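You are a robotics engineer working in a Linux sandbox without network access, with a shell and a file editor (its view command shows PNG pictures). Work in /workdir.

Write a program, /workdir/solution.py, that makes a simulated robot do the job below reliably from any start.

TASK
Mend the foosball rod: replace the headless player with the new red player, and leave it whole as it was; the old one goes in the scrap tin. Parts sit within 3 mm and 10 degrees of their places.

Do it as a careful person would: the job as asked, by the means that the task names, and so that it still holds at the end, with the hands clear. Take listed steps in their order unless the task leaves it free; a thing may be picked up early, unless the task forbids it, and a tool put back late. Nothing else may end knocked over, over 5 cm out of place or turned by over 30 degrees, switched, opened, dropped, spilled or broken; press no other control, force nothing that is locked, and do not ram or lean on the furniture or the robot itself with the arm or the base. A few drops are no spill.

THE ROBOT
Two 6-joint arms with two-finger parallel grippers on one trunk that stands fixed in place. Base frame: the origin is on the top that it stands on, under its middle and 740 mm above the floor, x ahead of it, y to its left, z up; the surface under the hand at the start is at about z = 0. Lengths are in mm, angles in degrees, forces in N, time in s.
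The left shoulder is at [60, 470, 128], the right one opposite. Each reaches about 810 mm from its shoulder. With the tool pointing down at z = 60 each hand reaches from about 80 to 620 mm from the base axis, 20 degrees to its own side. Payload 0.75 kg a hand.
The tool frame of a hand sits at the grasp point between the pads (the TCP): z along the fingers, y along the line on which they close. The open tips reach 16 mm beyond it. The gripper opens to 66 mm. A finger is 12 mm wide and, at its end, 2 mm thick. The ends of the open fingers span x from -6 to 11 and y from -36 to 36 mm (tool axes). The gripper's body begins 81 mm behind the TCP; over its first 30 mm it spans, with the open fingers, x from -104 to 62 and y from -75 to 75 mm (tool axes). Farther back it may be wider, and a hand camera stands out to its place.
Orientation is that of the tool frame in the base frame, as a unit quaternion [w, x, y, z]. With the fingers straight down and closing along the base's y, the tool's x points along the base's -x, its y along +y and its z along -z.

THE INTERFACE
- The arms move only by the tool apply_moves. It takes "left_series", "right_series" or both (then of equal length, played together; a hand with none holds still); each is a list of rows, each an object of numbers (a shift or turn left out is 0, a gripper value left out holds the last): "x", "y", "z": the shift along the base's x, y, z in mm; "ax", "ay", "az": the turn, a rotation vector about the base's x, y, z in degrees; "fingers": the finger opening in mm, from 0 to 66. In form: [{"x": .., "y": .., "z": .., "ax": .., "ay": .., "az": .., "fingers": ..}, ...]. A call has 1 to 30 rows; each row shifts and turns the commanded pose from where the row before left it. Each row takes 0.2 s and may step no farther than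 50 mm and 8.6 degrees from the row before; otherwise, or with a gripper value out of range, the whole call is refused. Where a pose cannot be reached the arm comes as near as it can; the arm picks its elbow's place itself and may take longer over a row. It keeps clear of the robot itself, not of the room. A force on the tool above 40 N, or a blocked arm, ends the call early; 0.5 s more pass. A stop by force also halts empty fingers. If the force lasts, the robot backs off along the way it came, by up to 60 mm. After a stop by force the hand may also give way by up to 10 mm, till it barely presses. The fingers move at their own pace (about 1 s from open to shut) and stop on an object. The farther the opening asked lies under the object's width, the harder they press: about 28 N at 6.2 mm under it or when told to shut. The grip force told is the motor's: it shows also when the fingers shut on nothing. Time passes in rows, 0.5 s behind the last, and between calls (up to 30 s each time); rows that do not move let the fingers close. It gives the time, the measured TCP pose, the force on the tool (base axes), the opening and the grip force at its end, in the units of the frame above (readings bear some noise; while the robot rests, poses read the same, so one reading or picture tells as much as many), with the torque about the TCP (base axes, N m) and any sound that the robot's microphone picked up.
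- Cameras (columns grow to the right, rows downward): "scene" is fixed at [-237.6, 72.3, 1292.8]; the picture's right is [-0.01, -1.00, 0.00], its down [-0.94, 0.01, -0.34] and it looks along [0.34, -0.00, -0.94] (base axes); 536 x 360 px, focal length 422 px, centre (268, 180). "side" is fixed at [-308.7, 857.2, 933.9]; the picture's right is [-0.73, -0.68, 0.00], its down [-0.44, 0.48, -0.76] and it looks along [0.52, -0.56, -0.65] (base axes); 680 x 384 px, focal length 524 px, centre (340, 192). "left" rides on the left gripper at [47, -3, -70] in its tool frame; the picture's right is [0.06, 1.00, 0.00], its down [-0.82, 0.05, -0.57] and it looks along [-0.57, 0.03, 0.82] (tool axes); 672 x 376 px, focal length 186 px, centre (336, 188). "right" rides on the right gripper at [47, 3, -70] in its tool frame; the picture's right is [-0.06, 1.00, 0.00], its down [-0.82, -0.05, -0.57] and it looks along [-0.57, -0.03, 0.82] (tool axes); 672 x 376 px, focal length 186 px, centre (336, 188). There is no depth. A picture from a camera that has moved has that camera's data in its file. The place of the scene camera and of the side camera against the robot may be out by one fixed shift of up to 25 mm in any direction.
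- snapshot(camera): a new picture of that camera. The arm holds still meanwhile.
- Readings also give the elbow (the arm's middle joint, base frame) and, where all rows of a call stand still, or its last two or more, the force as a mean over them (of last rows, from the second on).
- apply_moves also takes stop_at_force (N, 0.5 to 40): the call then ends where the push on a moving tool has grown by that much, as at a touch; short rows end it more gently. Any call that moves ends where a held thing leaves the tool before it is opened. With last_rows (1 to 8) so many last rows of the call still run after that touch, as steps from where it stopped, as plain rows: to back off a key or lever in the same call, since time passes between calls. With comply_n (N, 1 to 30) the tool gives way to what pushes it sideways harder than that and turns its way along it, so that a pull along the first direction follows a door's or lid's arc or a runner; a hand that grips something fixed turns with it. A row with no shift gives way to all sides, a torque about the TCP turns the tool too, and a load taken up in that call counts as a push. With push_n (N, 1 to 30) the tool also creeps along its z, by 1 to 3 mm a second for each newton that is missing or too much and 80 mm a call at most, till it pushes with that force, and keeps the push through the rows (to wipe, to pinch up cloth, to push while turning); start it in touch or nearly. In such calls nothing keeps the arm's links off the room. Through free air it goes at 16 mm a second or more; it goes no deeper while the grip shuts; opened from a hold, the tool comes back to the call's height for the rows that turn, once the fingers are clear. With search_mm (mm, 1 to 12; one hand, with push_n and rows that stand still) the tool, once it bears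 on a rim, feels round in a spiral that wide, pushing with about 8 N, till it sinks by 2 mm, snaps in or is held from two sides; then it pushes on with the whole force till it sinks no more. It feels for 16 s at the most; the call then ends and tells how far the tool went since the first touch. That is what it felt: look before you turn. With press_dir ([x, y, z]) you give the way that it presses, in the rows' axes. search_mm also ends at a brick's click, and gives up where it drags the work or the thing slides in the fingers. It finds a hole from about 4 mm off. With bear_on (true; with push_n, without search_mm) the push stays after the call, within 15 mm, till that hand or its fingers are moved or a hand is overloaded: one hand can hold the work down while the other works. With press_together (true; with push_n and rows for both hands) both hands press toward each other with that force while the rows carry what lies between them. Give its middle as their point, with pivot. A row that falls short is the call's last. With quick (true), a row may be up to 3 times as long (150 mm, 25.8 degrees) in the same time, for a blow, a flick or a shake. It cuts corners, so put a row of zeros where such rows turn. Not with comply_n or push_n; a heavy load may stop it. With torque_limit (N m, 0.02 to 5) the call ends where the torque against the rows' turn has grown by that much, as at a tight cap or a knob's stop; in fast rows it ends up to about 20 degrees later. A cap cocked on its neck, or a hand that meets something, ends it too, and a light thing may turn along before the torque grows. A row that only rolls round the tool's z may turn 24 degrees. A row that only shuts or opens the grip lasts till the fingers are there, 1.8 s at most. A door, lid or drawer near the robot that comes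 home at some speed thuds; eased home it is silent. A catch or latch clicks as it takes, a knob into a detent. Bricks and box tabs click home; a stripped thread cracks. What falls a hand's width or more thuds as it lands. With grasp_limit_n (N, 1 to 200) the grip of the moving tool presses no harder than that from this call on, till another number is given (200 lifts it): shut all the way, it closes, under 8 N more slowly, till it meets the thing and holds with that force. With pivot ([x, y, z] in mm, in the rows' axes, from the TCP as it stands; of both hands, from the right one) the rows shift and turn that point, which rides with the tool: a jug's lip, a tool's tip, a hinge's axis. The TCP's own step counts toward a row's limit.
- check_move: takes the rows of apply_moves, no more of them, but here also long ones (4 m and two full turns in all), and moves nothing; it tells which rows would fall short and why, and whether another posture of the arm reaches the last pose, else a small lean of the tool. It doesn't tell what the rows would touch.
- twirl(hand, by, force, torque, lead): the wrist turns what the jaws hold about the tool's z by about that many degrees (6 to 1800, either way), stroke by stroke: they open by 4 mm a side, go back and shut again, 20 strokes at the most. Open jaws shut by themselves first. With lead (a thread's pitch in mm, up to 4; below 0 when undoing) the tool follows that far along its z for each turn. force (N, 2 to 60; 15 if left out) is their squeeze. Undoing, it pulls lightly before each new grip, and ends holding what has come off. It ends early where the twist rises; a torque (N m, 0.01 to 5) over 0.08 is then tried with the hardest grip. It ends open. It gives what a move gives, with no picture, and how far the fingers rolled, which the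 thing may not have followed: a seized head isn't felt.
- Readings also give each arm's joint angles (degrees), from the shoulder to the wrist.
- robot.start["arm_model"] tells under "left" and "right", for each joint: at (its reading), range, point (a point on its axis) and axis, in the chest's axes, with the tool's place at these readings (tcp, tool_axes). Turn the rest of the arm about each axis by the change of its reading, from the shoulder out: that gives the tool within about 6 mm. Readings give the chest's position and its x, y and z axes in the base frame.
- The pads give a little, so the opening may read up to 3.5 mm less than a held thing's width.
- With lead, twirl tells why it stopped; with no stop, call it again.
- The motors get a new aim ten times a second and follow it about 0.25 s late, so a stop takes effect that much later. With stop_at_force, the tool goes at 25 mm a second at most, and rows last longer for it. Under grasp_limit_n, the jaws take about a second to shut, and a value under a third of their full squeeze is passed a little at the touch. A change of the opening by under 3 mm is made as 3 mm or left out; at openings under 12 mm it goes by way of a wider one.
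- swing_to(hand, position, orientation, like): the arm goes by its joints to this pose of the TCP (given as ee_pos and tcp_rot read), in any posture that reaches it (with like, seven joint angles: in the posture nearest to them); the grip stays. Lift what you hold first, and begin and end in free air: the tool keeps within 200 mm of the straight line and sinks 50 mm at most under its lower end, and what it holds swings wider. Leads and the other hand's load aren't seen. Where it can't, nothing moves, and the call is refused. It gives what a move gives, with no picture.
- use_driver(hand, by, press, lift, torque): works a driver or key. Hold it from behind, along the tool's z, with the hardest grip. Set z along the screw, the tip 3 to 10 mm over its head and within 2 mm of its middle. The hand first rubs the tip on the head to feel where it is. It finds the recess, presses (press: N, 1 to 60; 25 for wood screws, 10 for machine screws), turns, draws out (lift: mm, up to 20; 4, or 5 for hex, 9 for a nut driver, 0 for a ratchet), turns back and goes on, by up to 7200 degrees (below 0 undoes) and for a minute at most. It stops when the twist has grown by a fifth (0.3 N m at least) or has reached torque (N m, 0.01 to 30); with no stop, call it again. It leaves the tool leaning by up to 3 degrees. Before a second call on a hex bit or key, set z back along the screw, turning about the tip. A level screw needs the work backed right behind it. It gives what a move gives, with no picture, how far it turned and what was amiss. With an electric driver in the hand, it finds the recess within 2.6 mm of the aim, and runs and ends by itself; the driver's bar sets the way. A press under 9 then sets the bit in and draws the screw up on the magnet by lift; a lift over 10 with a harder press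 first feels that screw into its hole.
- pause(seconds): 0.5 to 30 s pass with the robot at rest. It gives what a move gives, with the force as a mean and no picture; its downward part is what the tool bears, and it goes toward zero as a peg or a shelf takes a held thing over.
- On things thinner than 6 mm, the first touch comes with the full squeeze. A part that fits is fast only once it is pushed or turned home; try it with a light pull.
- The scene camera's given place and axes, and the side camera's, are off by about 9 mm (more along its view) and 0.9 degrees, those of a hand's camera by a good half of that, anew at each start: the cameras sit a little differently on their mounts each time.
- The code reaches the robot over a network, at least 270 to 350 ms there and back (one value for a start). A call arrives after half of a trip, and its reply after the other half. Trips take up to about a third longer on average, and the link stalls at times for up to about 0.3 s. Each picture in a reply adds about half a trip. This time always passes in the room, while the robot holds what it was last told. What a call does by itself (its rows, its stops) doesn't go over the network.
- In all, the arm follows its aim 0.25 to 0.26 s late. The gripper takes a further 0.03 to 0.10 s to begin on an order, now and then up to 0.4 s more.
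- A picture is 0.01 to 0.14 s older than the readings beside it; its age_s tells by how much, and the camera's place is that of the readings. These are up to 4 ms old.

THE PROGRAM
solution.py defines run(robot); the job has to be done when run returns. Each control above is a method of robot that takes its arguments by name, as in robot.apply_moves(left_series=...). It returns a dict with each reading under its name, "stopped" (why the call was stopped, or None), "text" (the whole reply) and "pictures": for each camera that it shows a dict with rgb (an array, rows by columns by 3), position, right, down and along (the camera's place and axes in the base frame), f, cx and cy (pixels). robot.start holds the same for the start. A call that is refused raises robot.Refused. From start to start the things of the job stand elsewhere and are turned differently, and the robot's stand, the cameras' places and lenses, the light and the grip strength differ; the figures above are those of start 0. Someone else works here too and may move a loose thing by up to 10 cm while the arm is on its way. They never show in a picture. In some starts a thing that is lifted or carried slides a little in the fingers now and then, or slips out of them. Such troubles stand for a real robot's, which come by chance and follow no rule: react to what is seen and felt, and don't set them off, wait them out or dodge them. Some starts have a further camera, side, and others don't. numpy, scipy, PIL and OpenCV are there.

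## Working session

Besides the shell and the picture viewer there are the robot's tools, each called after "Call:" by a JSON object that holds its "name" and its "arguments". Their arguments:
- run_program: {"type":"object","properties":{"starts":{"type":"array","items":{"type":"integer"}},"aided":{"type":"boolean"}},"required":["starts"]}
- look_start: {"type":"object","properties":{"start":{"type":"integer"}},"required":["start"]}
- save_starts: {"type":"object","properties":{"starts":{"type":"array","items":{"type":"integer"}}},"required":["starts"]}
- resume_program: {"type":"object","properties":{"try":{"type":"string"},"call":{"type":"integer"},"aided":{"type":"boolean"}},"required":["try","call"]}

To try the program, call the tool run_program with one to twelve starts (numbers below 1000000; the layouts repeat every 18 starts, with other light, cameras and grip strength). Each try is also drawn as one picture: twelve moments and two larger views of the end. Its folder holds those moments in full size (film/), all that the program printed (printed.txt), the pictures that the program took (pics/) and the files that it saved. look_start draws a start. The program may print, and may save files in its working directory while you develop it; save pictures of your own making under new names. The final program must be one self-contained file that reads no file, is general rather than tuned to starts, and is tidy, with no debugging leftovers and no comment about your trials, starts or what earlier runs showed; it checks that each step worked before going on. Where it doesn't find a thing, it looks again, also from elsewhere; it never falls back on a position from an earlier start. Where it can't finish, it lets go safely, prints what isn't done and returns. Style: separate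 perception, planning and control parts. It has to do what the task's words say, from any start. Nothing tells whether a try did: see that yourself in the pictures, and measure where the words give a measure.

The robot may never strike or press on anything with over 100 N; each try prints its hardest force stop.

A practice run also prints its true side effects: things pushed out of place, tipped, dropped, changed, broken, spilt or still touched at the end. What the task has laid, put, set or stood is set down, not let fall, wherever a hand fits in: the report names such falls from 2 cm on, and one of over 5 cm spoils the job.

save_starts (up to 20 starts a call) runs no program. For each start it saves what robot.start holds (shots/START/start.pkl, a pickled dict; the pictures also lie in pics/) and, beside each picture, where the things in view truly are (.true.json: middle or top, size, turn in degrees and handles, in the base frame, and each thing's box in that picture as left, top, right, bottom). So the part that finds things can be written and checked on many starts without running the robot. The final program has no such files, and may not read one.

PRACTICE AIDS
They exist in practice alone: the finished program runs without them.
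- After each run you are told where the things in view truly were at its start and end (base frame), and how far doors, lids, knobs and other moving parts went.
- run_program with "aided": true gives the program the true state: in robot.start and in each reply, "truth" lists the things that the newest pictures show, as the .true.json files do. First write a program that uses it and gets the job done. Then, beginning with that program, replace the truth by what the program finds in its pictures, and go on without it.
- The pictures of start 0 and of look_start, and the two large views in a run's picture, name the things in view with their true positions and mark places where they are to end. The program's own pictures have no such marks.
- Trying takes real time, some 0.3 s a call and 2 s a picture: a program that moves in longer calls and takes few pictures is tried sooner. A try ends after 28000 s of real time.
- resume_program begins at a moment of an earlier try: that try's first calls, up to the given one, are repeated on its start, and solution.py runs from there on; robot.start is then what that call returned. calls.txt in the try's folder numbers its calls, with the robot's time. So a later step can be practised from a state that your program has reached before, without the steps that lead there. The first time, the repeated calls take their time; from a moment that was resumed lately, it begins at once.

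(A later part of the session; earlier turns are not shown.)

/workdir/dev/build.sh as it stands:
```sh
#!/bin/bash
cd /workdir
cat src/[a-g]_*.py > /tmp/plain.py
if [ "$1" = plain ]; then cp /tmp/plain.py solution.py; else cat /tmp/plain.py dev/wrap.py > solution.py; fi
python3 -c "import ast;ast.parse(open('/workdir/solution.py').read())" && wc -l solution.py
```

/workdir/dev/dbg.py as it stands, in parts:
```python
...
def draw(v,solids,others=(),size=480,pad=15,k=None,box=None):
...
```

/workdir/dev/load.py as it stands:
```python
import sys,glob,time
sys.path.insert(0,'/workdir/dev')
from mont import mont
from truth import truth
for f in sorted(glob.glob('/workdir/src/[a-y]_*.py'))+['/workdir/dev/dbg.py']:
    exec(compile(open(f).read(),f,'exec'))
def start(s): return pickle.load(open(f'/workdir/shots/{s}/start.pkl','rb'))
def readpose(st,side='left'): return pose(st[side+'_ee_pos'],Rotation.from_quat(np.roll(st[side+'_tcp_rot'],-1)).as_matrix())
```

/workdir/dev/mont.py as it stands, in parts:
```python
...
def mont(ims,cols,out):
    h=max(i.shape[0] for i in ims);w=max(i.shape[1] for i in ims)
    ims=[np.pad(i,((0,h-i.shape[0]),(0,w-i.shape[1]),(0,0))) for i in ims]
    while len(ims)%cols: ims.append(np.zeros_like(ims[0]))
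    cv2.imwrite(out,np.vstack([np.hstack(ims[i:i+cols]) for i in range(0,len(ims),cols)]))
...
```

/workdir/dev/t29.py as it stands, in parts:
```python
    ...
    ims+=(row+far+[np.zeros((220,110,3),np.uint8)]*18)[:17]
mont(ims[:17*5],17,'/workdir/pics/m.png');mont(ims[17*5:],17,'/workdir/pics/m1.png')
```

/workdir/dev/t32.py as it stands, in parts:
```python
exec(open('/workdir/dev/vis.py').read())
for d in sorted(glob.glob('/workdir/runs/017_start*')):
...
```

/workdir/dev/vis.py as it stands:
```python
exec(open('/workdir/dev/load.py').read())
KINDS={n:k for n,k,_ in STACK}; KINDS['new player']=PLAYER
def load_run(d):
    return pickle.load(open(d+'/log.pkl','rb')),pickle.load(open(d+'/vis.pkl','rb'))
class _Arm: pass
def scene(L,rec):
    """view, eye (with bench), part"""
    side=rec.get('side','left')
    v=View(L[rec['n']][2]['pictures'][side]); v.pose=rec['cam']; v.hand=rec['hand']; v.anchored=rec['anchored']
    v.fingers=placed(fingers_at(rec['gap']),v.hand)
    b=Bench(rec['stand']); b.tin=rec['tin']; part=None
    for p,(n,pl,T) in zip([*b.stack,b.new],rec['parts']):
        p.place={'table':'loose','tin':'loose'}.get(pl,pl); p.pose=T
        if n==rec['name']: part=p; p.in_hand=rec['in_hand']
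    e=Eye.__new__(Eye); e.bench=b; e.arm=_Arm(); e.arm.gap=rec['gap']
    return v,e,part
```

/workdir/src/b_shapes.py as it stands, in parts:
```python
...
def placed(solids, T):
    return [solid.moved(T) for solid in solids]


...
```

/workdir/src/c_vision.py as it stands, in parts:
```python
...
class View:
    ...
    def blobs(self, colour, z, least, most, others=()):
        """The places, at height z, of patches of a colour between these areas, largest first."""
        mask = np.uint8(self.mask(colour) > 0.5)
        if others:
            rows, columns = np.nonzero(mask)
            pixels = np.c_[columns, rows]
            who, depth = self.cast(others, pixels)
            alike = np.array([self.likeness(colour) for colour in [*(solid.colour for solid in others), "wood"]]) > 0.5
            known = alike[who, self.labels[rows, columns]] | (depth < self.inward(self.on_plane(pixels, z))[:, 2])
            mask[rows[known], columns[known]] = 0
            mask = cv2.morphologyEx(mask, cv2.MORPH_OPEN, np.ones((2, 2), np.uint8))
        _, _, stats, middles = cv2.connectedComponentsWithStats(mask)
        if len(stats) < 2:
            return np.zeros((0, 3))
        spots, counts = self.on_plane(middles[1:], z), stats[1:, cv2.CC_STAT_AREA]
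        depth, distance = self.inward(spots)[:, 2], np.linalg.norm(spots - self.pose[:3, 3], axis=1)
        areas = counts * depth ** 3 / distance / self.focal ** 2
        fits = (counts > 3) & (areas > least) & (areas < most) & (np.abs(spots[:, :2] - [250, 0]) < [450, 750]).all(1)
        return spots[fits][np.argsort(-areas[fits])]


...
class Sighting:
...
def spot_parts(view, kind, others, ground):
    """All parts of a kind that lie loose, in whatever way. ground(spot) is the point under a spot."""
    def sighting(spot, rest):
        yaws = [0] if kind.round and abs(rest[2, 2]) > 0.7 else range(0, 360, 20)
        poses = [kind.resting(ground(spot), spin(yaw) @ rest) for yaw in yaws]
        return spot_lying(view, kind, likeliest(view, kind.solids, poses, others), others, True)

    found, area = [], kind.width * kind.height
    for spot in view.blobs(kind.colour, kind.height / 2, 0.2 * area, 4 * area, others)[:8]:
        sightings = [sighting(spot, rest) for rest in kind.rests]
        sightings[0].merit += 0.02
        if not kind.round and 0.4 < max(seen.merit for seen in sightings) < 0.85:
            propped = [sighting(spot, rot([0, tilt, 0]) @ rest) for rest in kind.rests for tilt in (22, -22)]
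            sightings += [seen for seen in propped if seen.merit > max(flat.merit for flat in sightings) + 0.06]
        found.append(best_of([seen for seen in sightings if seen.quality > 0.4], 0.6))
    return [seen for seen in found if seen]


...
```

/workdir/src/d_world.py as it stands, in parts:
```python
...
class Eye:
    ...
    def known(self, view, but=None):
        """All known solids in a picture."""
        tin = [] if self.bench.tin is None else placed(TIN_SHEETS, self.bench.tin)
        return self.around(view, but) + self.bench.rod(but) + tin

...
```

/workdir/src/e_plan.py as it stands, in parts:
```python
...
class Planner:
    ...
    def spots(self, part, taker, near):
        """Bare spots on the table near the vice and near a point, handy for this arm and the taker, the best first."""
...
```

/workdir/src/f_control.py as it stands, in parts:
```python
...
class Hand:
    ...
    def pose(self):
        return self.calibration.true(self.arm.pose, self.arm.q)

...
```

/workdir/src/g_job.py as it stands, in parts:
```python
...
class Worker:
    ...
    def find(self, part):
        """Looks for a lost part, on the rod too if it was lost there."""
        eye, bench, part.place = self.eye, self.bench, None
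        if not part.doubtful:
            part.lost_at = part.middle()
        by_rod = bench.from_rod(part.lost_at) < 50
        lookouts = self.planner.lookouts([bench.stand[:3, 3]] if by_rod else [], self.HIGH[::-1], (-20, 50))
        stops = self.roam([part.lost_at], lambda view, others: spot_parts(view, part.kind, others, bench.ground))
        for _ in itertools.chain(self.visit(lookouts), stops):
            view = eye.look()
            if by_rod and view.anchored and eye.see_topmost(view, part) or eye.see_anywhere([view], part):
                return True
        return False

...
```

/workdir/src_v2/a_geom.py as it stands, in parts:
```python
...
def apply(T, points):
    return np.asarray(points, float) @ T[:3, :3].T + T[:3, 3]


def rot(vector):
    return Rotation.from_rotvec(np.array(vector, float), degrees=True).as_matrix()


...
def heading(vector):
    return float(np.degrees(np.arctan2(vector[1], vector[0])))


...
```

```bash
cd /workdir; cat > dev/t33.py <<'E'
exec(open('/workdir/dev/vis.py').read())
ims=[]
for d in sys.argv[1:]:
    L,V=load_run(d)
    for rec in V:
        if rec['what']=='see_anywhere' and rec['name']!='new player' and len(ims)<24:
            v,e,p=scene(L,rec);t=time.time()
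            S=spot_parts(v,p.kind,e.known(v,p),e.bench.ground)
            print(d[-7:],rec['n'],p.name,f'{time.time()-t:.1f}s old',rec['ok'],rec['after'][:3,3],[f'{apply(s.pose,p.kind.middle)} y{heading(s.pose[:3,0]):.0f} up{s.pose[2,:3]} low{apply(s.pose,p.kind.corners)[:,2].min():.1f} q{s.quality:.2f} m{s.merit:.2f}' for s in S])
            for s in S[:1]:
                im=draw(v,placed(p.kind.solids,s.pose),e.known(v,p),size=240);cv2.putText(im,f'{d[-2:]} {rec["n"]}',(4,16),0,.55,(0,255,0),2);ims.append(im)
mont(ims,8,'/workdir/pics/m.png')
E
export OMP_NUM_THREADS=1 OPENBLAS_NUM_THREADS=1; python3 dev/t33.py runs/017_start3 runs/017_start6 runs/017_start11 runs/017_start8 | cut -c1-330
```

```text
_start3 123 headless player 1.8s old False [ 195.13 -137.05  132.1 ] ['[169.28 -61.54  12.11] y75 up[-0.42  0.91 -0.03] low-0.9 q0.74 m0.73', '[169.22 -61.33  11.8 ] y75 up[-0.42  0.91 -0.02] low-1.0 q0.73 m0.73']
_start3 125 headless player 2.3s old True [171.57 -56.42   0.24] ['[169.1  -60.91  12.06] y75 up[-0.44  0.9   0.  ] low-0.7 q0.79 m0.73', '[-212.53 -139.89   34.72] y70 up[ 0.35 -0.02  0.94] low2.2 q0.54 m0.63', '[168.7  -60.45  11.39] y76 up[-0.44  0.9  -0.01] low-1.4 q0.80 m0.74']
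_start3 127 headless player 0.8s old True [157.47 -53.2    9.18] ['[169.6  -62.11  11.29] y75 up[-0.43  0.9  -0.  ] low-1.4 q0.87 m0.84']
_start3 133 headless player 1.6s old True [157.27 -53.5    9.15] ['[169.4  -61.38  11.71] y75 up[-0.42  0.91 -0.01] low-1.0 q0.88 m0.81']
_start3 135 headless player 0.8s old True [157.25 -53.45   9.08] ['[169.47 -62.08  11.21] y75 up[-0.43  0.9   0.01] low-1.5 q0.88 m0.85']
_start3 141 headless player 1.7s old True [157.4  -53.06   9.01] ['[169.39 -61.22  11.37] y75 up[-0.42  0.91 -0.01] low-1.4 q0.88 m0.82']
_start3 143 headless player 0.8s old True [157.38 -53.23   9.25] ['[169.51 -62.13  11.4 ] y75 up[-0.44  0.9   0.01] low-1.4 q0.88 m0.85']
_start3 149 headless player 1.7s old True [157.43 -52.84   9.1 ] ['[169.3  -61.47  11.4 ] y75 up[-0.42  0.91 -0.01] low-1.4 q0.89 m0.81', '[-184.35  -28.42   25.63] y13 up[0.3  0.95 0.03] low1.9 q0.57 m0.62']
_start3 151 headless player 0.8s old True [157.34 -53.07   9.18] ['[169.46 -61.97  11.33] y75 up[-0.43  0.9   0.  ] low-1.3 q0.88 m0.85']
_start3 157 headless player 1.6s old True [157.55 -52.86   9.04] ['[169.48 -61.35  11.81] y75 up[-0.42  0.91 -0.01] low-1.0 q0.86 m0.80']
_start3 159 headless player 0.8s old True [157.24 -53.22   8.97] ['[169.39 -62.    11.14] y75 up[-0.43  0.9   0.  ] low-1.5 q0.88 m0.85']
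_start3 165 headless player 2.0s old True [157.65 -53.35   9.12] ['[169.59 -61.56  11.58] y75 up[-0.42  0.91 -0.01] low-1.1 q0.88 m0.81']
_start3 167 headless player 0.8s old True [157.48 -53.42   9.3 ] ['[169.5  -62.27  11.09] y75 up[-0.43  0.9  -0.  ] low-1.6 q0.87 m0.85']
_start3 173 headless player 2.3s old True [157.47 -53.09   9.01] ['[169.36 -61.33  12.02] y75 up[-0.42  0.91 -0.02] low-0.8 q0.86 m0.80', '[169.6  -61.36  11.69] y75 up[-0.42  0.91  0.01] low-1.0 q0.86 m0.81']
_start3 175 headless player 0.9s old True [157.23 -53.39   8.99] ['[169.48 -62.02  11.04] y75 up[-0.43  0.9   0.  ] low-1.7 q0.88 m0.85']
_start3 181 headless player 1.9s old True [157.44 -53.31   9.06] ['[169.53 -61.53  11.4 ] y75 up[-0.42  0.91 -0.01] low-1.3 q0.86 m0.80']
_start3 183 headless player 0.8s old True [157.25 -53.16   9.17] ['[169.32 -61.99  11.05] y75 up[-0.43  0.9   0.  ] low-1.6 q0.87 m0.85']
_start3 189 headless player 2.2s old True [157.35 -53.35   9.1 ] ['[169.11 -61.38  11.59] y75 up[-0.41  0.91 -0.04] low-1.5 q0.85 m0.80', '[169.38 -61.62  11.65] y75 up[-0.42  0.91 -0.  ] low-1.0 q0.88 m0.82']
_start3 191 headless player 0.8s old True [157.45 -53.26   9.1 ] ['[169.57 -61.9   11.13] y75 up[-0.43  0.9  -0.  ] low-1.5 q0.87 m0.85']
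_start3 197 headless player 2.0s old True [157.36 -53.45   9.15] ['[169.42 -61.74  11.63] y75 up[-0.42  0.91 -0.01] low-1.1 q0.88 m0.81']
_start3 199 headless player 0.8s old True [157.48 -53.31   8.97] ['[169.56 -62.1   10.94] y75 up[-0.43  0.9  -0.  ] low-1.7 q0.89 m0.85']
_start3 205 headless player 2.1s old True [157.58 -52.99   8.92] ['[-184.92  -26.91   25.09] y14 up[0.32 0.95 0.02] low0.7 q0.52 m0.61', '[169.46 -61.22  11.54] y75 up[-0.41  0.91 -0.01] low-1.2 q0.87 m0.80', '[169.57 -61.29  11.61] y75 up[-0.42  0.91  0.  ] low-1.0 q0.87 m0.80']
_start3 207 headless player 0.8s old True [157.06 -53.49   9.07] ['[169.21 -62.17  11.23] y75 up[-0.43  0.9  -0.  ] low-1.5 q0.87 m0.84']
_start3 213 headless player 1.6s old True [157.24 -53.76   9.1 ] ['[169.4  -61.69  11.38] y75 up[-0.42  0.91 -0.02] low-1.4 q0.87 m0.80']
```

View /workdir/pics/m.png

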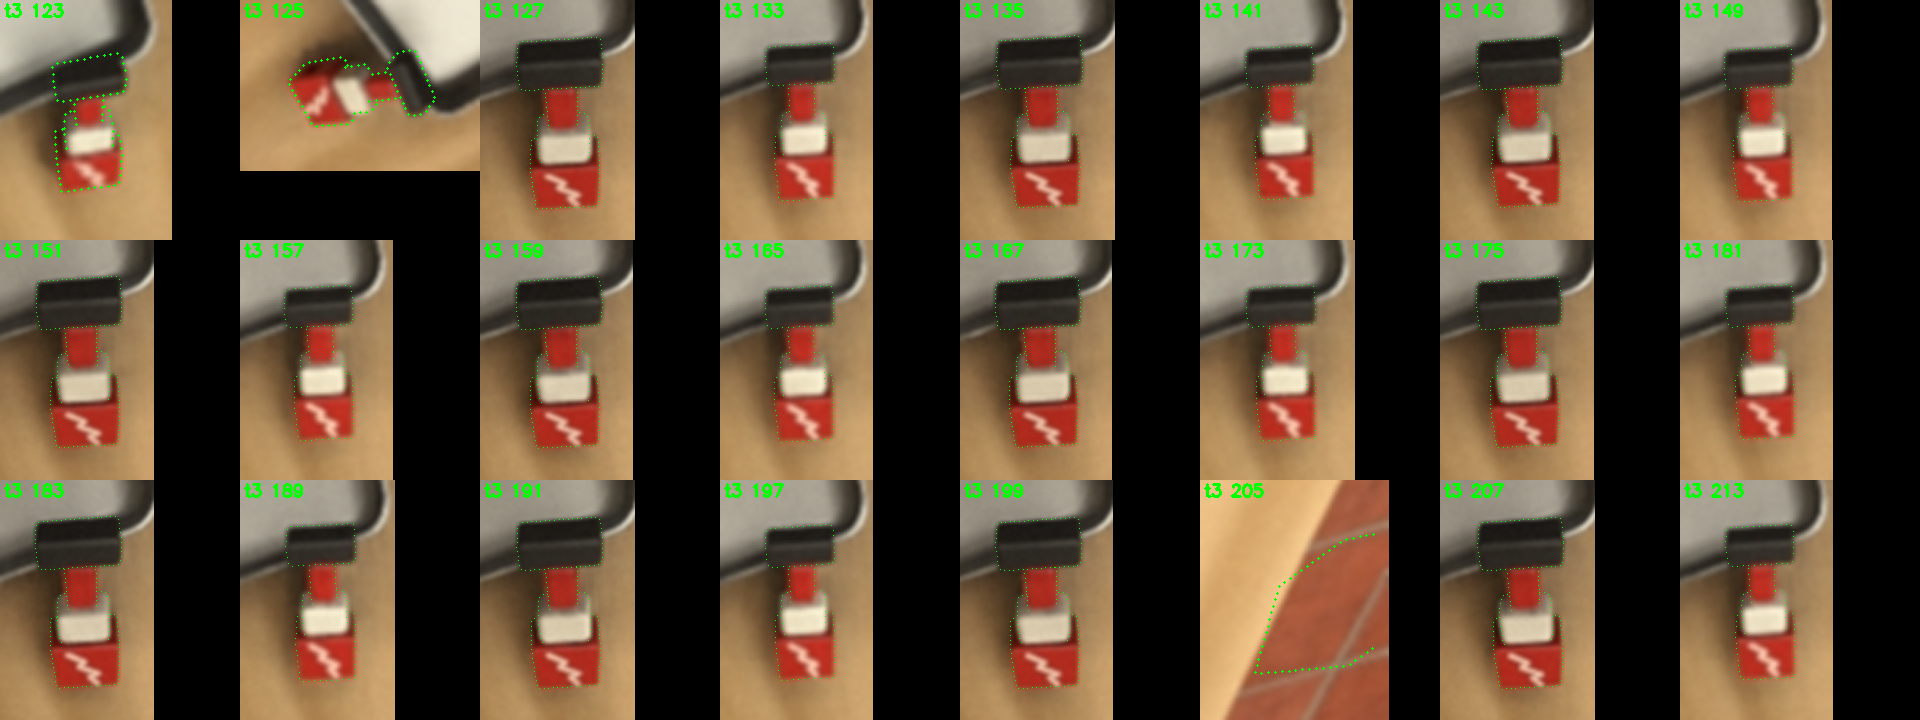

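```bash
cd /workdir; python3 - <<'E'
def sub(f,a,b,n=1):
    s=open(f).read(); assert s.count(a)>=1,(f,a); assert n==0 or s.count(a)==n,(f,a,s.count(a)); open(f,'w').write(s.replace(a,b))
C='src/c_vision.py'
sub(C,"(np.abs(spots[:, :2] - [250, 0]) < [450, 750]).all(1)","(np.abs(spots[:, :2] - [275, 0]) < [425, 750]).all(1)")
sub(C,'''        if not kind.round and 0.4 < max(seen.merit for seen in sightings) < 0.85:
            propped = [sighting(spot, rot([0, tilt, 0]) @ rest) for rest in kind.rests for tilt in (22, -22)]
            sightings += [seen for seen in propped if seen.merit > max(flat.merit for flat in sightings) + 0.06]
''','''        flat = max(seen.merit for seen in sightings)
        if not kind.round and 0.4 < flat < 0.85:
            propped = [sighting(spot, rot([0, tilt, 0]) @ rest) for rest in kind.rests for tilt in (22, -22)]
            sightings += [seen for seen in propped if seen.merit > max(flat, 0.6) + 0.06]
''')
E
ls dev/extra.py 2>/dev/null; dev/build.sh
```

```text
2083 solution.py
```

Call:
{"name": "run_program", "arguments": {"starts": [0,1,3,6,8,10,11,12,13,14,15,16], "aided": true}}

```text
start 0: the program ran to its end; ended at 541 s after 303 calls; force stops 0; side effects: none; picture: runs/019_start0/film.png
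truly, at the start (base frame, mm): rubber buffer middle [140.0, 100.0, 69.0], turned -90.0 degrees; red player middle [140.0, 112.0, 90.0], turned -90.0 degrees; white spacer middle [140.0, 100.0, 117.0], turned -90.0 degrees; red player middle [145.0, 238.0, 14.0], turned 155.0 degrees; white spacer middle [140.0, 100.0, 171.0], turned -90.0 degrees; red player middle [140.0, 112.0, 197.0], turned -90.0 degrees; rubber buffer middle [140.0, 101.0, 219.0], turned -90.0 degrees; yellow end cap middle [140.0, 100.0, 238.0], turned -90.0 degrees; headless player middle [140.0, 122.0, 144.0], turned -90.0 degrees; foot scrap top [190.0, -170.0, 4.0], turned -90.0 degrees; foosball rod leaflet middle [451.0, 542.0, 133.0], turned -97.0 degrees; stripped foosball game middle [550.0, -320.0, 50.0], turned -94.0 degrees; yellow dip pot middle [50.0, -300.0, 19.0], turned -83.0 degrees; scrap tin middle [190.0, -170.0, 14.0], turned -90.0 degrees
truly, at the end (base frame, mm): rubber buffer middle [140.0, 100.0, 69.0], turned -90.0 degrees; red player middle [140.0, 112.0, 90.0], turned -90.0 degrees; white spacer middle [140.0, 100.0, 117.0], turned -90.0 degrees; red player middle [140.0, 112.0, 144.0], turned -90.0 degrees; white spacer middle [140.0, 100.0, 171.0], turned -138.0 degrees; red player middle [140.0, 112.0, 197.0], turned -91.0 degrees; rubber buffer middle [140.0, 100.0, 218.0], turned -155.0 degrees; yellow end cap middle [140.0, 100.0, 238.0], turned -70.0 degrees; headless player middle [188.0, -169.0, 18.0], turned -102.0 degrees; foot scrap top [190.0, -170.0, 4.0], turned -90.0 degrees; foosball rod leaflet middle [451.0, 542.0, 133.0], turned -97.0 degrees; yellow dip pot middle [50.0, -300.0, 19.0], turned -83.0 degrees; stripped foosball game middle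 [550.0, -320.0, 50.0], turned -94.0 degrees
Trying again to put the upper spacer on, as it is not where it was.
robot time 541.0 calls 303 cpu 48

start 1: the program ran to its end; ended at 460 s after 264 calls; force stops 0; side effects: none; picture: runs/019_start1/film.png
truly, at the start (base frame, mm): red player middle [240.0, 212.0, 90.0], turned -90.0 degrees; white spacer middle [240.0, 200.0, 117.0], turned -90.0 degrees; red player middle [340.0, 225.0, 14.0], turned 74.0 degrees; white spacer middle [240.0, 200.0, 171.0], turned -90.0 degrees; red player middle [240.0, 212.0, 197.0], turned -90.0 degrees; rubber buffer middle [240.0, 201.0, 219.0], turned -90.0 degrees; yellow end cap middle [240.0, 200.0, 238.0], turned -90.0 degrees; headless player middle [240.0, 222.0, 144.0], turned -90.0 degrees; foot scrap top [290.0, -70.0, 4.0], turned -90.0 degrees; yellow dip pot middle [150.0, -200.0, 19.0], turned -83.0 degrees
truly, at the end (base frame, mm): rubber buffer middle [240.0, 200.0, 69.0], turned -90.0 degrees; red player middle [240.0, 212.0, 90.0], turned -90.0 degrees; white spacer middle [240.0, 200.0, 117.0], turned -90.0 degrees; red player middle [240.0, 212.0, 144.0], turned -90.0 degrees; white spacer middle [240.0, 199.0, 171.0], turned -120.0 degrees; red player middle [241.0, 212.0, 197.0], turned -94.0 degrees; rubber buffer middle [240.0, 200.0, 219.0], turned -158.0 degrees; yellow end cap middle [240.0, 200.0, 238.0], turned -114.0 degrees; headless player middle [290.0, -70.0, 18.0], turned -92.0 degrees; foot scrap top [290.0, -70.0, 4.0], turned -90.0 degrees; yellow dip pot middle [150.0, -200.0, 19.0], turned -83.0 degrees; foosball rod leaflet middle [647.0, 557.0, 133.0], turned -83.0 degrees
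robot time 459.4 calls 264 cpu 48

start 3: the program ran to its end; ended at 535 s after 298 calls; force stops 0; side effects: none; picture: runs/019_start3/film.png
truly, at the start (base frame, mm): rubber buffer middle [140.0, 100.0, 69.0], turned -90.0 degrees; red player middle [140.0, 112.0, 90.0], turned -90.0 degrees; white spacer middle [140.0, 100.0, 117.0], turned -90.0 degrees; red player middle [260.0, 76.0, 14.0], turned -51.0 degrees; white spacer middle [140.0, 100.0, 171.0], turned -90.0 degrees; red player middle [140.0, 112.0, 197.0], turned -90.0 degrees; rubber buffer middle [140.0, 101.0, 219.0], turned -90.0 degrees; yellow end cap middle [140.0, 100.0, 238.0], turned -90.0 degrees; headless player middle [140.0, 122.0, 144.0], turned -90.0 degrees; foot scrap top [190.0, -170.0, 4.0], turned -90.0 degrees; stripped foosball game middle [550.0, -320.0, 50.0], turned -94.0 degrees; yellow dip pot middle [50.0, -300.0, 19.0], turned -83.0 degrees
truly, at the end (base frame, mm): rubber buffer middle [140.0, 100.0, 69.0], turned -90.0 degrees; red player middle [140.0, 112.0, 90.0], turned -90.0 degrees; white spacer middle [140.0, 100.0, 117.0], turned -90.0 degrees; red player middle [140.0, 112.0, 144.0], turned -89.0 degrees; white spacer middle [140.0, 100.0, 171.0], turned -113.0 degrees; red player middle [140.0, 112.0, 197.0], turned -90.0 degrees; rubber buffer middle [140.0, 101.0, 219.0], turned -90.0 degrees; yellow end cap middle [140.0, 100.0, 238.0], turned 26.0 degrees; headless player middle [189.0, -167.0, 18.0], turned 84.0 degrees; foot scrap top [190.0, -170.0, 4.0], turned -90.0 degrees; foosball rod leaflet middle [601.0, 509.0, 133.0], turned -94.0 degrees; stripped foosball game middle [550.0, -320.0, 50.0], turned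 -94.0 degrees; yellow dip pot middle [50.0, -300.0, 19.0], turned -83.0 degrees
Trying again to take the upper spacer off, as the arm stopped: stopped in row 9 (left hand): the held thing left the tool; the commanded pose is now the measured one.
Trying again to take the upper spacer off, as the arm stopped: stopped in row 7 (left hand): the held thing left the tool; the commanded pose is now the measured one.
robot time 535.0 calls 298 cpu 46

start 6: the program ran to its end; ended at 472 s after 271 calls; force stops 0; side effects: none; picture: runs/019_start6/film.png
truly, at the start (base frame, mm): red player middle [240.0, 212.0, 90.0], turned -90.0 degrees; white spacer middle [240.0, 200.0, 117.0], turned -90.0 degrees; red player middle [222.0, 316.0, 14.0], turned 38.0 degrees; white spacer middle [240.0, 200.0, 171.0], turned -90.0 degrees; red player middle [240.0, 212.0, 197.0], turned -90.0 degrees; rubber buffer middle [240.0, 201.0, 219.0], turned -90.0 degrees; yellow end cap middle [240.0, 200.0, 238.0], turned -90.0 degrees; headless player middle [240.0, 222.0, 144.0], turned -90.0 degrees; foot scrap top [290.0, -70.0, 4.0], turned -90.0 degrees; yellow dip pot middle [150.0, -200.0, 19.0], turned -83.0 degrees
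truly, at the end (base frame, mm): rubber buffer middle [240.0, 200.0, 69.0], turned -90.0 degrees; red player middle [240.0, 212.0, 90.0], turned -90.0 degrees; white spacer middle [240.0, 200.0, 117.0], turned -90.0 degrees; red player middle [240.0, 212.0, 144.0], turned -89.0 degrees; white spacer middle [240.0, 200.0, 171.0], turned 175.0 degrees; red player middle [240.0, 212.0, 197.0], turned -89.0 degrees; rubber buffer middle [240.0, 199.0, 218.0], turned -118.0 degrees; yellow end cap middle [240.0, 200.0, 238.0], turned -90.0 degrees; headless player middle [291.0, -70.0, 18.0], turned -93.0 degrees; foot scrap top [290.0, -70.0, 4.0], turned -90.0 degrees; yellow dip pot middle [150.0, -200.0, 19.0], turned -83.0 degrees
robot time 472.0 calls 271 cpu 43

start 8: the program ran to its end; ended at 551 s after 311 calls; force stops 0; side effects: none; picture: runs/019_start8/film.png
truly, at the start (base frame, mm): red player middle [240.0, 212.0, 90.0], turned -90.0 degrees; white spacer middle [240.0, 200.0, 117.0], turned -90.0 degrees; red player middle [153.0, 335.0, 14.0], turned 173.0 degrees; white spacer middle [240.0, 200.0, 171.0], turned -90.0 degrees; red player middle [240.0, 212.0, 197.0], turned -90.0 degrees; rubber buffer middle [240.0, 201.0, 219.0], turned -90.0 degrees; yellow end cap middle [240.0, 200.0, 238.0], turned -90.0 degrees; headless player middle [240.0, 222.0, 144.0], turned -90.0 degrees; foot scrap top [290.0, -70.0, 4.0], turned -90.0 degrees; yellow dip pot middle [150.0, -200.0, 19.0], turned -83.0 degrees
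truly, at the end (base frame, mm): rubber buffer middle [240.0, 200.0, 69.0], turned -90.0 degrees; red player middle [240.0, 212.0, 90.0], turned -90.0 degrees; white spacer middle [240.0, 200.0, 117.0], turned -90.0 degrees; red player middle [240.0, 212.0, 144.0], turned -90.0 degrees; white spacer middle [240.0, 200.0, 171.0], turned 112.0 degrees; red player middle [240.0, 212.0, 197.0], turned -90.0 degrees; rubber buffer middle [240.0, 201.0, 219.0], turned -92.0 degrees; yellow end cap middle [240.0, 200.0, 238.0], turned -85.0 degrees; headless player middle [292.0, -70.0, 18.0], turned -92.0 degrees; foot scrap top [290.0, -70.0, 4.0], turned -90.0 degrees; foosball rod leaflet middle [607.0, 610.0, 133.0], turned -96.0 degrees; yellow dip pot middle [150.0, -200.0, 19.0], turned -83.0 degrees
robot time 550.3 calls 311 cpu 50

start 10: the program ran to its end; ended at 506 s after 272 calls; force stops 0; side effects: none; picture: runs/019_start10/film.png
truly, at the start (base frame, mm): red player middle [140.0, 112.0, 90.0], turned -90.0 degrees; white spacer middle [140.0, 100.0, 117.0], turned -90.0 degrees; red player middle [260.0, 50.0, 14.0], turned 36.0 degrees; white spacer middle [140.0, 100.0, 171.0], turned -90.0 degrees; red player middle [140.0, 112.0, 197.0], turned -90.0 degrees; rubber buffer middle [140.0, 101.0, 219.0], turned -90.0 degrees; yellow end cap middle [140.0, 100.0, 238.0], turned -90.0 degrees; headless player middle [140.0, 122.0, 144.0], turned -90.0 degrees; foot scrap top [190.0, -170.0, 4.0], turned -90.0 degrees; stripped foosball game middle [550.0, -320.0, 50.0], turned -94.0 degrees; foosball rod leaflet middle [468.0, 518.0, 133.0], turned -110.0 degrees; yellow dip pot middle [50.0, -300.0, 19.0], turned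 -83.0 degrees
truly, at the end (base frame, mm): red player middle [140.0, 112.0, 90.0], turned -90.0 degrees; white spacer middle [140.0, 100.0, 117.0], turned -90.0 degrees; red player middle [140.0, 112.0, 144.0], turned -90.0 degrees; white spacer middle [140.0, 100.0, 171.0], turned -112.0 degrees; red player middle [140.0, 112.0, 197.0], turned -90.0 degrees; rubber buffer middle [140.0, 101.0, 219.0], turned -158.0 degrees; yellow end cap middle [140.0, 100.0, 238.0], turned -63.0 degrees; headless player middle [189.0, -167.0, 18.0], turned 82.0 degrees; foot scrap top [190.0, -170.0, 4.0], turned -90.0 degrees; foosball rod leaflet middle [468.0, 518.0, 133.0], turned -110.0 degrees; stripped foosball game middle [550.0, -320.0, 50.0], turned -94.0 degrees; yellow dip pot middle [50.0, -300.0, 19.0], turned -83.0 degrees
robot time 506.1 calls 272 cpu 43

start 11: the program ran to its end; ended at 492 s after 277 calls; force stops 0; side effects: none; picture: runs/019_start11/film.png
truly, at the start (base frame, mm): rubber buffer middle [240.0, 200.0, 69.0], turned -90.0 degrees; red player middle [240.0, 212.0, 90.0], turned -90.0 degrees; white spacer middle [240.0, 200.0, 117.0], turned -90.0 degrees; red player middle [301.0, 310.0, 14.0], turned -106.0 degrees; white spacer middle [240.0, 200.0, 171.0], turned -90.0 degrees; red player middle [240.0, 212.0, 197.0], turned -90.0 degrees; rubber buffer middle [240.0, 201.0, 219.0], turned -90.0 degrees; yellow end cap middle [240.0, 200.0, 238.0], turned -90.0 degrees; headless player middle [240.0, 222.0, 144.0], turned -90.0 degrees; foot scrap top [290.0, -70.0, 4.0], turned -90.0 degrees; yellow dip pot middle [150.0, -200.0, 19.0], turned -83.0 degrees
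truly, at the end (base frame, mm): rubber buffer middle [240.0, 200.0, 69.0], turned -90.0 degrees; red player middle [240.0, 212.0, 90.0], turned -90.0 degrees; white spacer middle [240.0, 200.0, 117.0], turned -90.0 degrees; red player middle [240.0, 212.0, 144.0], turned -90.0 degrees; white spacer middle [240.0, 200.0, 171.0], turned -179.0 degrees; red player middle [240.0, 212.0, 197.0], turned -90.0 degrees; rubber buffer middle [240.0, 201.0, 219.0], turned -90.0 degrees; yellow end cap middle [240.0, 200.0, 238.0], turned -91.0 degrees; headless player middle [292.0, -72.0, 18.0], turned -95.0 degrees; foot scrap top [290.0, -70.0, 4.0], turned -90.0 degrees; yellow dip pot middle [150.0, -200.0, 19.0], turned -83.0 degrees
Trying again to put the headless player in the tin, as it is not where it was.
robot time 491.6 calls 277 cpu 49

start 12: the program ran to its end; ended at 570 s after 313 calls; force stops 0; side effects: none; picture: runs/019_start12/film.png
truly, at the start (base frame, mm): rubber buffer middle [140.0, 100.0, 69.0], turned -90.0 degrees; red player middle [140.0, 112.0, 90.0], turned -90.0 degrees; white spacer middle [140.0, 100.0, 117.0], turned -90.0 degrees; red player middle [103.0, 311.0, 14.0], turned 38.0 degrees; white spacer middle [140.0, 100.0, 171.0], turned -90.0 degrees; red player middle [140.0, 112.0, 197.0], turned -90.0 degrees; rubber buffer middle [140.0, 101.0, 219.0], turned -90.0 degrees; yellow end cap middle [140.0, 100.0, 238.0], turned -90.0 degrees; headless player middle [140.0, 122.0, 144.0], turned -90.0 degrees; foot scrap top [190.0, -170.0, 4.0], turned -90.0 degrees; stripped foosball game middle [550.0, -320.0, 50.0], turned -94.0 degrees; yellow dip pot middle [50.0, -300.0, 19.0], turned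 -83.0 degrees
truly, at the end (base frame, mm): rubber buffer middle [140.0, 100.0, 69.0], turned -90.0 degrees; red player middle [140.0, 112.0, 90.0], turned -90.0 degrees; white spacer middle [140.0, 100.0, 117.0], turned -90.0 degrees; red player middle [140.0, 112.0, 144.0], turned -90.0 degrees; white spacer middle [139.0, 100.0, 171.0], turned -96.0 degrees; red player middle [140.0, 112.0, 197.0], turned -90.0 degrees; rubber buffer middle [140.0, 100.0, 219.0], turned 150.0 degrees; yellow end cap middle [140.0, 100.0, 238.0], turned -62.0 degrees; headless player middle [190.0, -170.0, 18.0], turned -97.0 degrees; foot scrap top [190.0, -170.0, 4.0], turned -90.0 degrees; foosball rod leaflet middle [499.0, 551.0, 133.0], turned -80.0 degrees; stripped foosball game middle [550.0, -320.0, 50.0], turned -94.0 degrees; yellow dip pot middle [50.0, -300.0, 19.0], turned -83.0 degrees; scrap tin middle [190.0, -170.0, 14.0], turned -90.0 degrees
Trying again to put the top player on, as it has slid in the fingers.
robot time 569.3 calls 313 cpu 45

start 13: the program ran to its end; ended at 493 s after 284 calls; force stops 0; side effects: none; picture: runs/019_start13/film.png
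truly, at the start (base frame, mm): rubber buffer middle [240.0, 200.0, 69.0], turned -90.0 degrees; red player middle [240.0, 212.0, 90.0], turned -90.0 degrees; white spacer middle [240.0, 200.0, 117.0], turned -90.0 degrees; red player middle [50.0, 291.0, 14.0], turned -69.0 degrees; white spacer middle [240.0, 200.0, 171.0], turned -90.0 degrees; red player middle [240.0, 212.0, 197.0], turned -90.0 degrees; rubber buffer middle [240.0, 201.0, 219.0], turned -90.0 degrees; yellow end cap middle [240.0, 200.0, 238.0], turned -90.0 degrees; headless player middle [240.0, 222.0, 144.0], turned -90.0 degrees; foot scrap top [290.0, -70.0, 4.0], turned -90.0 degrees; yellow dip pot middle [150.0, -200.0, 19.0], turned -83.0 degrees
truly, at the end (base frame, mm): rubber buffer middle [240.0, 200.0, 69.0], turned -90.0 degrees; red player middle [240.0, 212.0, 90.0], turned -90.0 degrees; white spacer middle [240.0, 200.0, 117.0], turned -90.0 degrees; red player middle [240.0, 212.0, 144.0], turned -90.0 degrees; white spacer middle [240.0, 200.0, 171.0], turned -116.0 degrees; red player middle [240.0, 212.0, 197.0], turned -90.0 degrees; rubber buffer middle [240.0, 201.0, 219.0], turned -114.0 degrees; yellow end cap middle [240.0, 200.0, 238.0], turned -89.0 degrees; headless player middle [291.0, -71.0, 18.0], turned -90.0 degrees; foot scrap top [290.0, -70.0, 4.0], turned -90.0 degrees; foosball rod leaflet middle [574.0, 556.0, 133.0], turned -86.0 degrees; yellow dip pot middle [150.0, -200.0, 19.0], turned -83.0 degrees
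Trying again to put the new player on, as it is not where it was.
robot time 493.2 calls 284 cpu 49

start 14: the program ran to its end; ended at 460 s after 269 calls; force stops 0; side effects: none; picture: runs/019_start14/film.png
truly, at the start (base frame, mm): red player middle [240.0, 212.0, 90.0], turned -90.0 degrees; white spacer middle [240.0, 200.0, 117.0], turned -90.0 degrees; red player middle [411.0, 429.0, 14.0], turned -76.0 degrees; white spacer middle [240.0, 200.0, 171.0], turned -90.0 degrees; red player middle [240.0, 212.0, 197.0], turned -90.0 degrees; rubber buffer middle [240.0, 201.0, 219.0], turned -90.0 degrees; yellow end cap middle [240.0, 200.0, 238.0], turned -90.0 degrees; headless player middle [240.0, 222.0, 144.0], turned -90.0 degrees; foot scrap top [290.0, -70.0, 4.0], turned -90.0 degrees; yellow dip pot middle [150.0, -200.0, 19.0], turned -83.0 degrees
truly, at the end (base frame, mm): rubber buffer middle [240.0, 200.0, 69.0], turned -90.0 degrees; red player middle [240.0, 212.0, 90.0], turned -90.0 degrees; white spacer middle [240.0, 200.0, 117.0], turned -90.0 degrees; red player middle [240.0, 212.0, 144.0], turned -90.0 degrees; white spacer middle [240.0, 200.0, 171.0], turned 158.0 degrees; red player middle [240.0, 212.0, 197.0], turned -90.0 degrees; rubber buffer middle [240.0, 199.0, 219.0], turned -91.0 degrees; yellow end cap middle [240.0, 200.0, 238.0], turned -112.0 degrees; headless player middle [291.0, -70.0, 18.0], turned -94.0 degrees; foot scrap top [290.0, -70.0, 4.0], turned -90.0 degrees; foosball rod leaflet middle [591.0, 529.0, 133.0], turned -82.0 degrees; yellow dip pot middle [150.0, -200.0, 19.0], turned -83.0 degrees
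robot time 459.7 calls 269 cpu 44

start 15: the program ran to its end; ended at 478 s after 272 calls; force stops 0; side effects: none; picture: runs/019_start15/film.png
truly, at the start (base frame, mm): rubber buffer middle [140.0, 100.0, 69.0], turned -90.0 degrees; red player middle [140.0, 112.0, 90.0], turned -90.0 degrees; white spacer middle [140.0, 100.0, 117.0], turned -90.0 degrees; red player middle [114.0, 255.0, 14.0], turned -50.0 degrees; white spacer middle [140.0, 100.0, 171.0], turned -90.0 degrees; red player middle [140.0, 112.0, 197.0], turned -90.0 degrees; rubber buffer middle [140.0, 101.0, 219.0], turned -90.0 degrees; yellow end cap middle [140.0, 100.0, 238.0], turned -90.0 degrees; headless player middle [140.0, 122.0, 144.0], turned -90.0 degrees; foot scrap top [190.0, -170.0, 4.0], turned -90.0 degrees; stripped foosball game middle [550.0, -320.0, 50.0], turned -94.0 degrees
truly, at the end (base frame, mm): rubber buffer middle [140.0, 100.0, 69.0], turned -90.0 degrees; red player middle [140.0, 112.0, 90.0], turned -90.0 degrees; white spacer middle [140.0, 100.0, 117.0], turned -90.0 degrees; red player middle [140.0, 112.0, 144.0], turned -90.0 degrees; white spacer middle [140.0, 99.0, 171.0], turned -179.0 degrees; red player middle [140.0, 112.0, 197.0], turned -90.0 degrees; rubber buffer middle [140.0, 100.0, 219.0], turned -153.0 degrees; yellow end cap middle [140.0, 100.0, 238.0], turned -65.0 degrees; headless player middle [191.0, -169.0, 18.0], turned -99.0 degrees; foot scrap top [190.0, -170.0, 4.0], turned -90.0 degrees; foosball rod leaflet middle [537.0, 524.0, 133.0], turned -89.0 degrees; stripped foosball game middle [550.0, -320.0, 50.0], turned -94.0 degrees
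robot time 478.2 calls 272 cpu 40

start 16: the program ran to its end; ended at 492 s after 270 calls; force stops 0; side effects: none; picture: runs/019_start16/film.png
truly, at the start (base frame, mm): rubber buffer middle [190.0, 150.0, 69.0], turned -90.0 degrees; red player middle [190.0, 162.0, 90.0], turned -90.0 degrees; white spacer middle [190.0, 150.0, 117.0], turned -90.0 degrees; red player middle [243.0, 29.0, 14.0], turned 78.0 degrees; white spacer middle [190.0, 150.0, 171.0], turned -90.0 degrees; red player middle [190.0, 162.0, 197.0], turned -90.0 degrees; rubber buffer middle [190.0, 151.0, 219.0], turned -90.0 degrees; yellow end cap middle [190.0, 150.0, 238.0], turned -90.0 degrees; headless player middle [190.0, 172.0, 144.0], turned -90.0 degrees; foot scrap top [240.0, -120.0, 4.0], turned -90.0 degrees; yellow dip pot middle [100.0, -250.0, 19.0], turned -83.0 degrees
truly, at the end (base frame, mm): rubber buffer middle [190.0, 150.0, 69.0], turned -90.0 degrees; red player middle [190.0, 162.0, 90.0], turned -90.0 degrees; white spacer middle [190.0, 150.0, 117.0], turned -90.0 degrees; red player middle [190.0, 162.0, 144.0], turned -90.0 degrees; white spacer middle [190.0, 151.0, 171.0], turned -139.0 degrees; red player middle [190.0, 162.0, 197.0], turned -89.0 degrees; rubber buffer middle [191.0, 150.0, 219.0], turned -179.0 degrees; yellow end cap middle [190.0, 150.0, 238.0], turned -65.0 degrees; headless player middle [239.0, -118.0, 18.0], turned -102.0 degrees; foot scrap top [240.0, -120.0, 4.0], turned -90.0 degrees; foosball rod leaflet middle [589.0, 623.0, 133.0], turned -77.0 degrees; yellow dip pot middle [100.0, -250.0, 19.0], turned -83.0 degrees
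robot time 492.0 calls 270 cpu 45
```

```bash
cd /workdir; cp -r src src_v3; grep -E "====|!" runs/019_start3/trace.txt | cut -c1-170 | sed -n 8,30p; echo; grep -E "====|!" runs/019_start12/trace.txt | cut -c1-170 | tail -22; grep -h "press<" runs/019_*/trace.txt | cut -c1-150
```

```text
[ 52  112.1 c   20] park> ==== left top player hand [133.3  93.7 184.1] yaw -90.7 tilt 0.3
[ 62  129.5 c   21] take> ==== left upper spacer rod [133.5  93.9 158. ] yaw -90.4 tilt 0.0 grip [133.5  93.9 182. ] y-90 l0 r0 gap 40
[ 68  140.7 c   22] park> ==== left upper spacer hand [133.   94.3 158.1] yaw -90.5 tilt 0.1
[ 69  144.0 c   22] move! Setback the arm stopped: stopped in row 9 (left hand): the held thing left the tool; the commanded pose is now the measured one
[ 69  144.0 c   22] park! Setback the arm stopped: stopped in row 9 (left hand): the held thing left the tool; the commanded pose is now the measured one
[ 69  144.0 c   22] recover> ==== left
[ 72  149.4 c   22] find> ==== left upper spacer None [133.4  93.9 227.2] yaw -90.3 tilt 0.4
[ 74  151.1 c   23] take> ==== left upper spacer rod [133.7  93.9 158.4] yaw -90.4 tilt 0.0 grip [133.7  93.9 182.4] y-90 l0 r0 gap 40
[ 80  160.1 c   23] park> ==== left upper spacer hand [133.4  94.1 158.3] yaw -89.8 tilt 0.2
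[ 81  163.1 c   23] move! Setback the arm stopped: stopped in row 7 (left hand): the held thing left the tool; the commanded pose is now the measured one
[ 81  163.1 c   23] park! Setback the arm stopped: stopped in row 7 (left hand): the held thing left the tool; the commanded pose is now the measured one
[ 81  163.1 c   23] recover> ==== left
[ 84  168.3 c   23] find> ==== left upper spacer None [133.4  94.5 213.1] yaw -90.3 tilt 2.4
[ 86  170.0 c   23] take> ==== left upper spacer rod [133.7  93.9 158.5] yaw -90.4 tilt 0.0 grip [133.7  93.9 182.5] y-90 l0 r0 gap 40
[ 92  179.0 c   24] park> ==== left upper spacer hand [132.8  93.5 157. ] yaw -89.7 tilt 0.1
[102  198.5 c   26] take> ==== left headless player rod [133.5  93.9 130. ] yaw -90.4 tilt 0.0 grip [133.5  93.9 165.5] y-90 l0 r0 gap 41
[108  210.0 c   27] park> ==== left headless player hand [133.   94.  130.1] yaw -90.2 tilt 0.1
[120  239.9 c   29] find_stand> ==== right
[130  263.7 c   30] take> ==== right headless player loose [235.8  -6.3   0.2] yaw 149.2 tilt 0.0 grip [235.8  -6.3  28.2] y149 l0 r0 gap 41
[138  276.3 c   32] scrap> ==== right headless player hand [235.6  -8.1  -0.7] yaw 150.2 tilt 0.3
[153  302.4 c   33] take> ==== left new player loose [261.   58.9  -0.8] yaw -51.0 tilt 0.0 grip [261.   58.9  28.2] y-51 l0 r0 gap 41
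[161  314.4 c   34] fit> ==== left new player hand [260.5  58.2   0.1] yaw -52.2 tilt 0.1
[163  317.1 c   34] thread> ==== left new player hand [261.6  55.   60.5] yaw -52.3 tilt 1.6

[163  313.7 c   29] thread> ==== left upper spacer hand [215.9 244.1  56. ] yaw -92.2 tilt 0.3
[178  339.7 c   31] take> ==== left top player loose [ 41.8 170.1   2.3] yaw -151.4 tilt 0.0 grip [ 41.8 170.1  31.3] y-151 l0 r0 gap 41
[186  353.6 c   32] fit> ==== left top player hand [ 42.2 170.2  -0.3] yaw -151.2 tilt 0.3
[188  356.4 c   32] thread> ==== left top player hand [ 42.6 169.8  56.8] yaw -151.2 tilt 0.8
[190  362.5 c   33] thread! Setback it has slid in the fingers
[190  362.5 c   33] fit! Setback it has slid in the fingers
[190  362.5 c   33] recover> ==== left
[192  366.7 c   33] fit> ==== left top player hand [141.1  88.4 251.8] yaw -91.0 tilt 18.5
[193  366.7 c   33] park> ==== left top player hand [141.7  86.6 280.5] yaw -90.9 tilt 19.0
[202  383.9 c   35] take> ==== left top player loose [ 65.9 193.9   1. ] yaw 178.6 tilt 0.0 grip [ 65.9 193.9  30. ] y179 l0 r0 gap 41
[210  394.7 c   35] fit> ==== left top player hand [ 66.8 194.5  -0.2] yaw 178.5 tilt 0.7
[212  397.5 c   35] thread> ==== left top player hand [ 65.3 194.8  55.1] yaw 178.0 tilt 1.6
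[227  424.5 c   37] take> ==== left upper buffer loose [317.7 219.6   0.3] yaw -91.4 tilt 0.0 grip [317.7 219.6  20.8] y-31 l0 r0 gap 47
[235  438.7 c   37] fit> ==== left upper buffer hand [317.9 218.7  -1.3] yaw -91.5 tilt 0.1
[237  441.6 c   38] park> ==== left upper buffer hand [317.7 218.5  55.8] yaw -91.6 tilt 1.0
[246  456.3 c   38] take> ==== left upper buffer loose [317.5 219.4  -0.1] yaw -151.3 tilt 0.0 grip [317.5 219.4  20.4] y-31 l0 r0 gap 47
[254  469.1 c   39] fit> ==== left upper buffer hand [317.1 219.8  -1.7] yaw -150.6 tilt 0.2
[256  472.1 c   39] thread> ==== left upper buffer hand [316.7 219.3  57.2] yaw -150.8 tilt 0.4
[271  497.2 c   41] take> ==== left end cap loose [241.9 143.4  -1.2] yaw -30.5 tilt 0.0 grip [241.9 143.4  20.8] y-61 l0 r0 gap 43
[279  512.7 c   43] fit> ==== left end cap hand [244.9 142.1  -3.4] yaw -30.8 tilt 0.5
[281  515.8 c   43] thread> ==== left end cap hand [243.  140.7  57.2] yaw -31.2 tilt 0.3
[296  541.2 c   45] press_home> ==== left end cap rod [141.9  94.6 228.3] yaw -91.2 tilt 0.0
[299  532.0 c   47] press< miss [-0.9  1.  -0.6] aim-pose [  3.3   2.2 -11. ] F [ -0.4 -11.9  26.3] sounds snap
[260  450.9 c   48] press< miss [-0.5  1.2  0.3] aim-pose [ 0.7 -1.  -1.6] F [ 6.8 -7.7 17.9] sounds snap
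[268  496.9 c   43] press< miss [ 0.3  1.4 -1.2] aim-pose [  0.7  -0.7 -10.9] F [ 1.9 -7.  24.6] sounds snap
[273  483.3 c   48] press< miss [-0.8  1.6 -0.9] aim-pose [  0.3  -3.3 -10.9] F [ 4.9 -4.4 25.2] sounds snap
[309  559.9 c   45] press< miss [ 0.1  1.3 -1.2] aim-pose [  1.6  -0.6 -13.5] F [ 1.9 -8.9 26.4] sounds snap
[280  484.8 c   49] press< miss [-0.8  1.1  0.5] aim-pose [ 1.9 -1.1 -5.3] F [ 4.8 -7.9 20. ] sounds snap
[265  451.5 c   44] press< miss [-1.3  0.1  0.3] aim-pose [  6.   -1.3 -17.3] F [ 1.4 -7.2 35.7] sounds snap
[268  469.2 c   40] press< miss [-0.   0.8 -1.4] aim-pose [ 1.1  2.5 -6.9] F [  2.8 -12.4  21.1] sounds snap
[266  483.2 c   45] press< miss [-0.3  0.9 -0.8] aim-pose [  1.4  -4.2 -13.3] F [ 3.6 -4.7 31.5] sounds snap
[294  526.0 c   45] press< miss [-0.1  1.5 -0.7] aim-pose [  0.7   0.1 -17.3] F [  1.9 -11.3  27.9] sounds snap
[267  463.8 c   43] press< miss [-2.2  0.8 -1. ] aim-pose [  6.1   0.3 -14.2] F [ 2.  -8.9 28. ] sounds snap
[307  541.8 c   49] press< miss [-0.7  1.  -0.9] aim-pose [ -0.1  -1.9 -12.6] F [ 1.6 -4.3 24.9] sounds snap
```

View /workdir/runs/019_start3/film.png

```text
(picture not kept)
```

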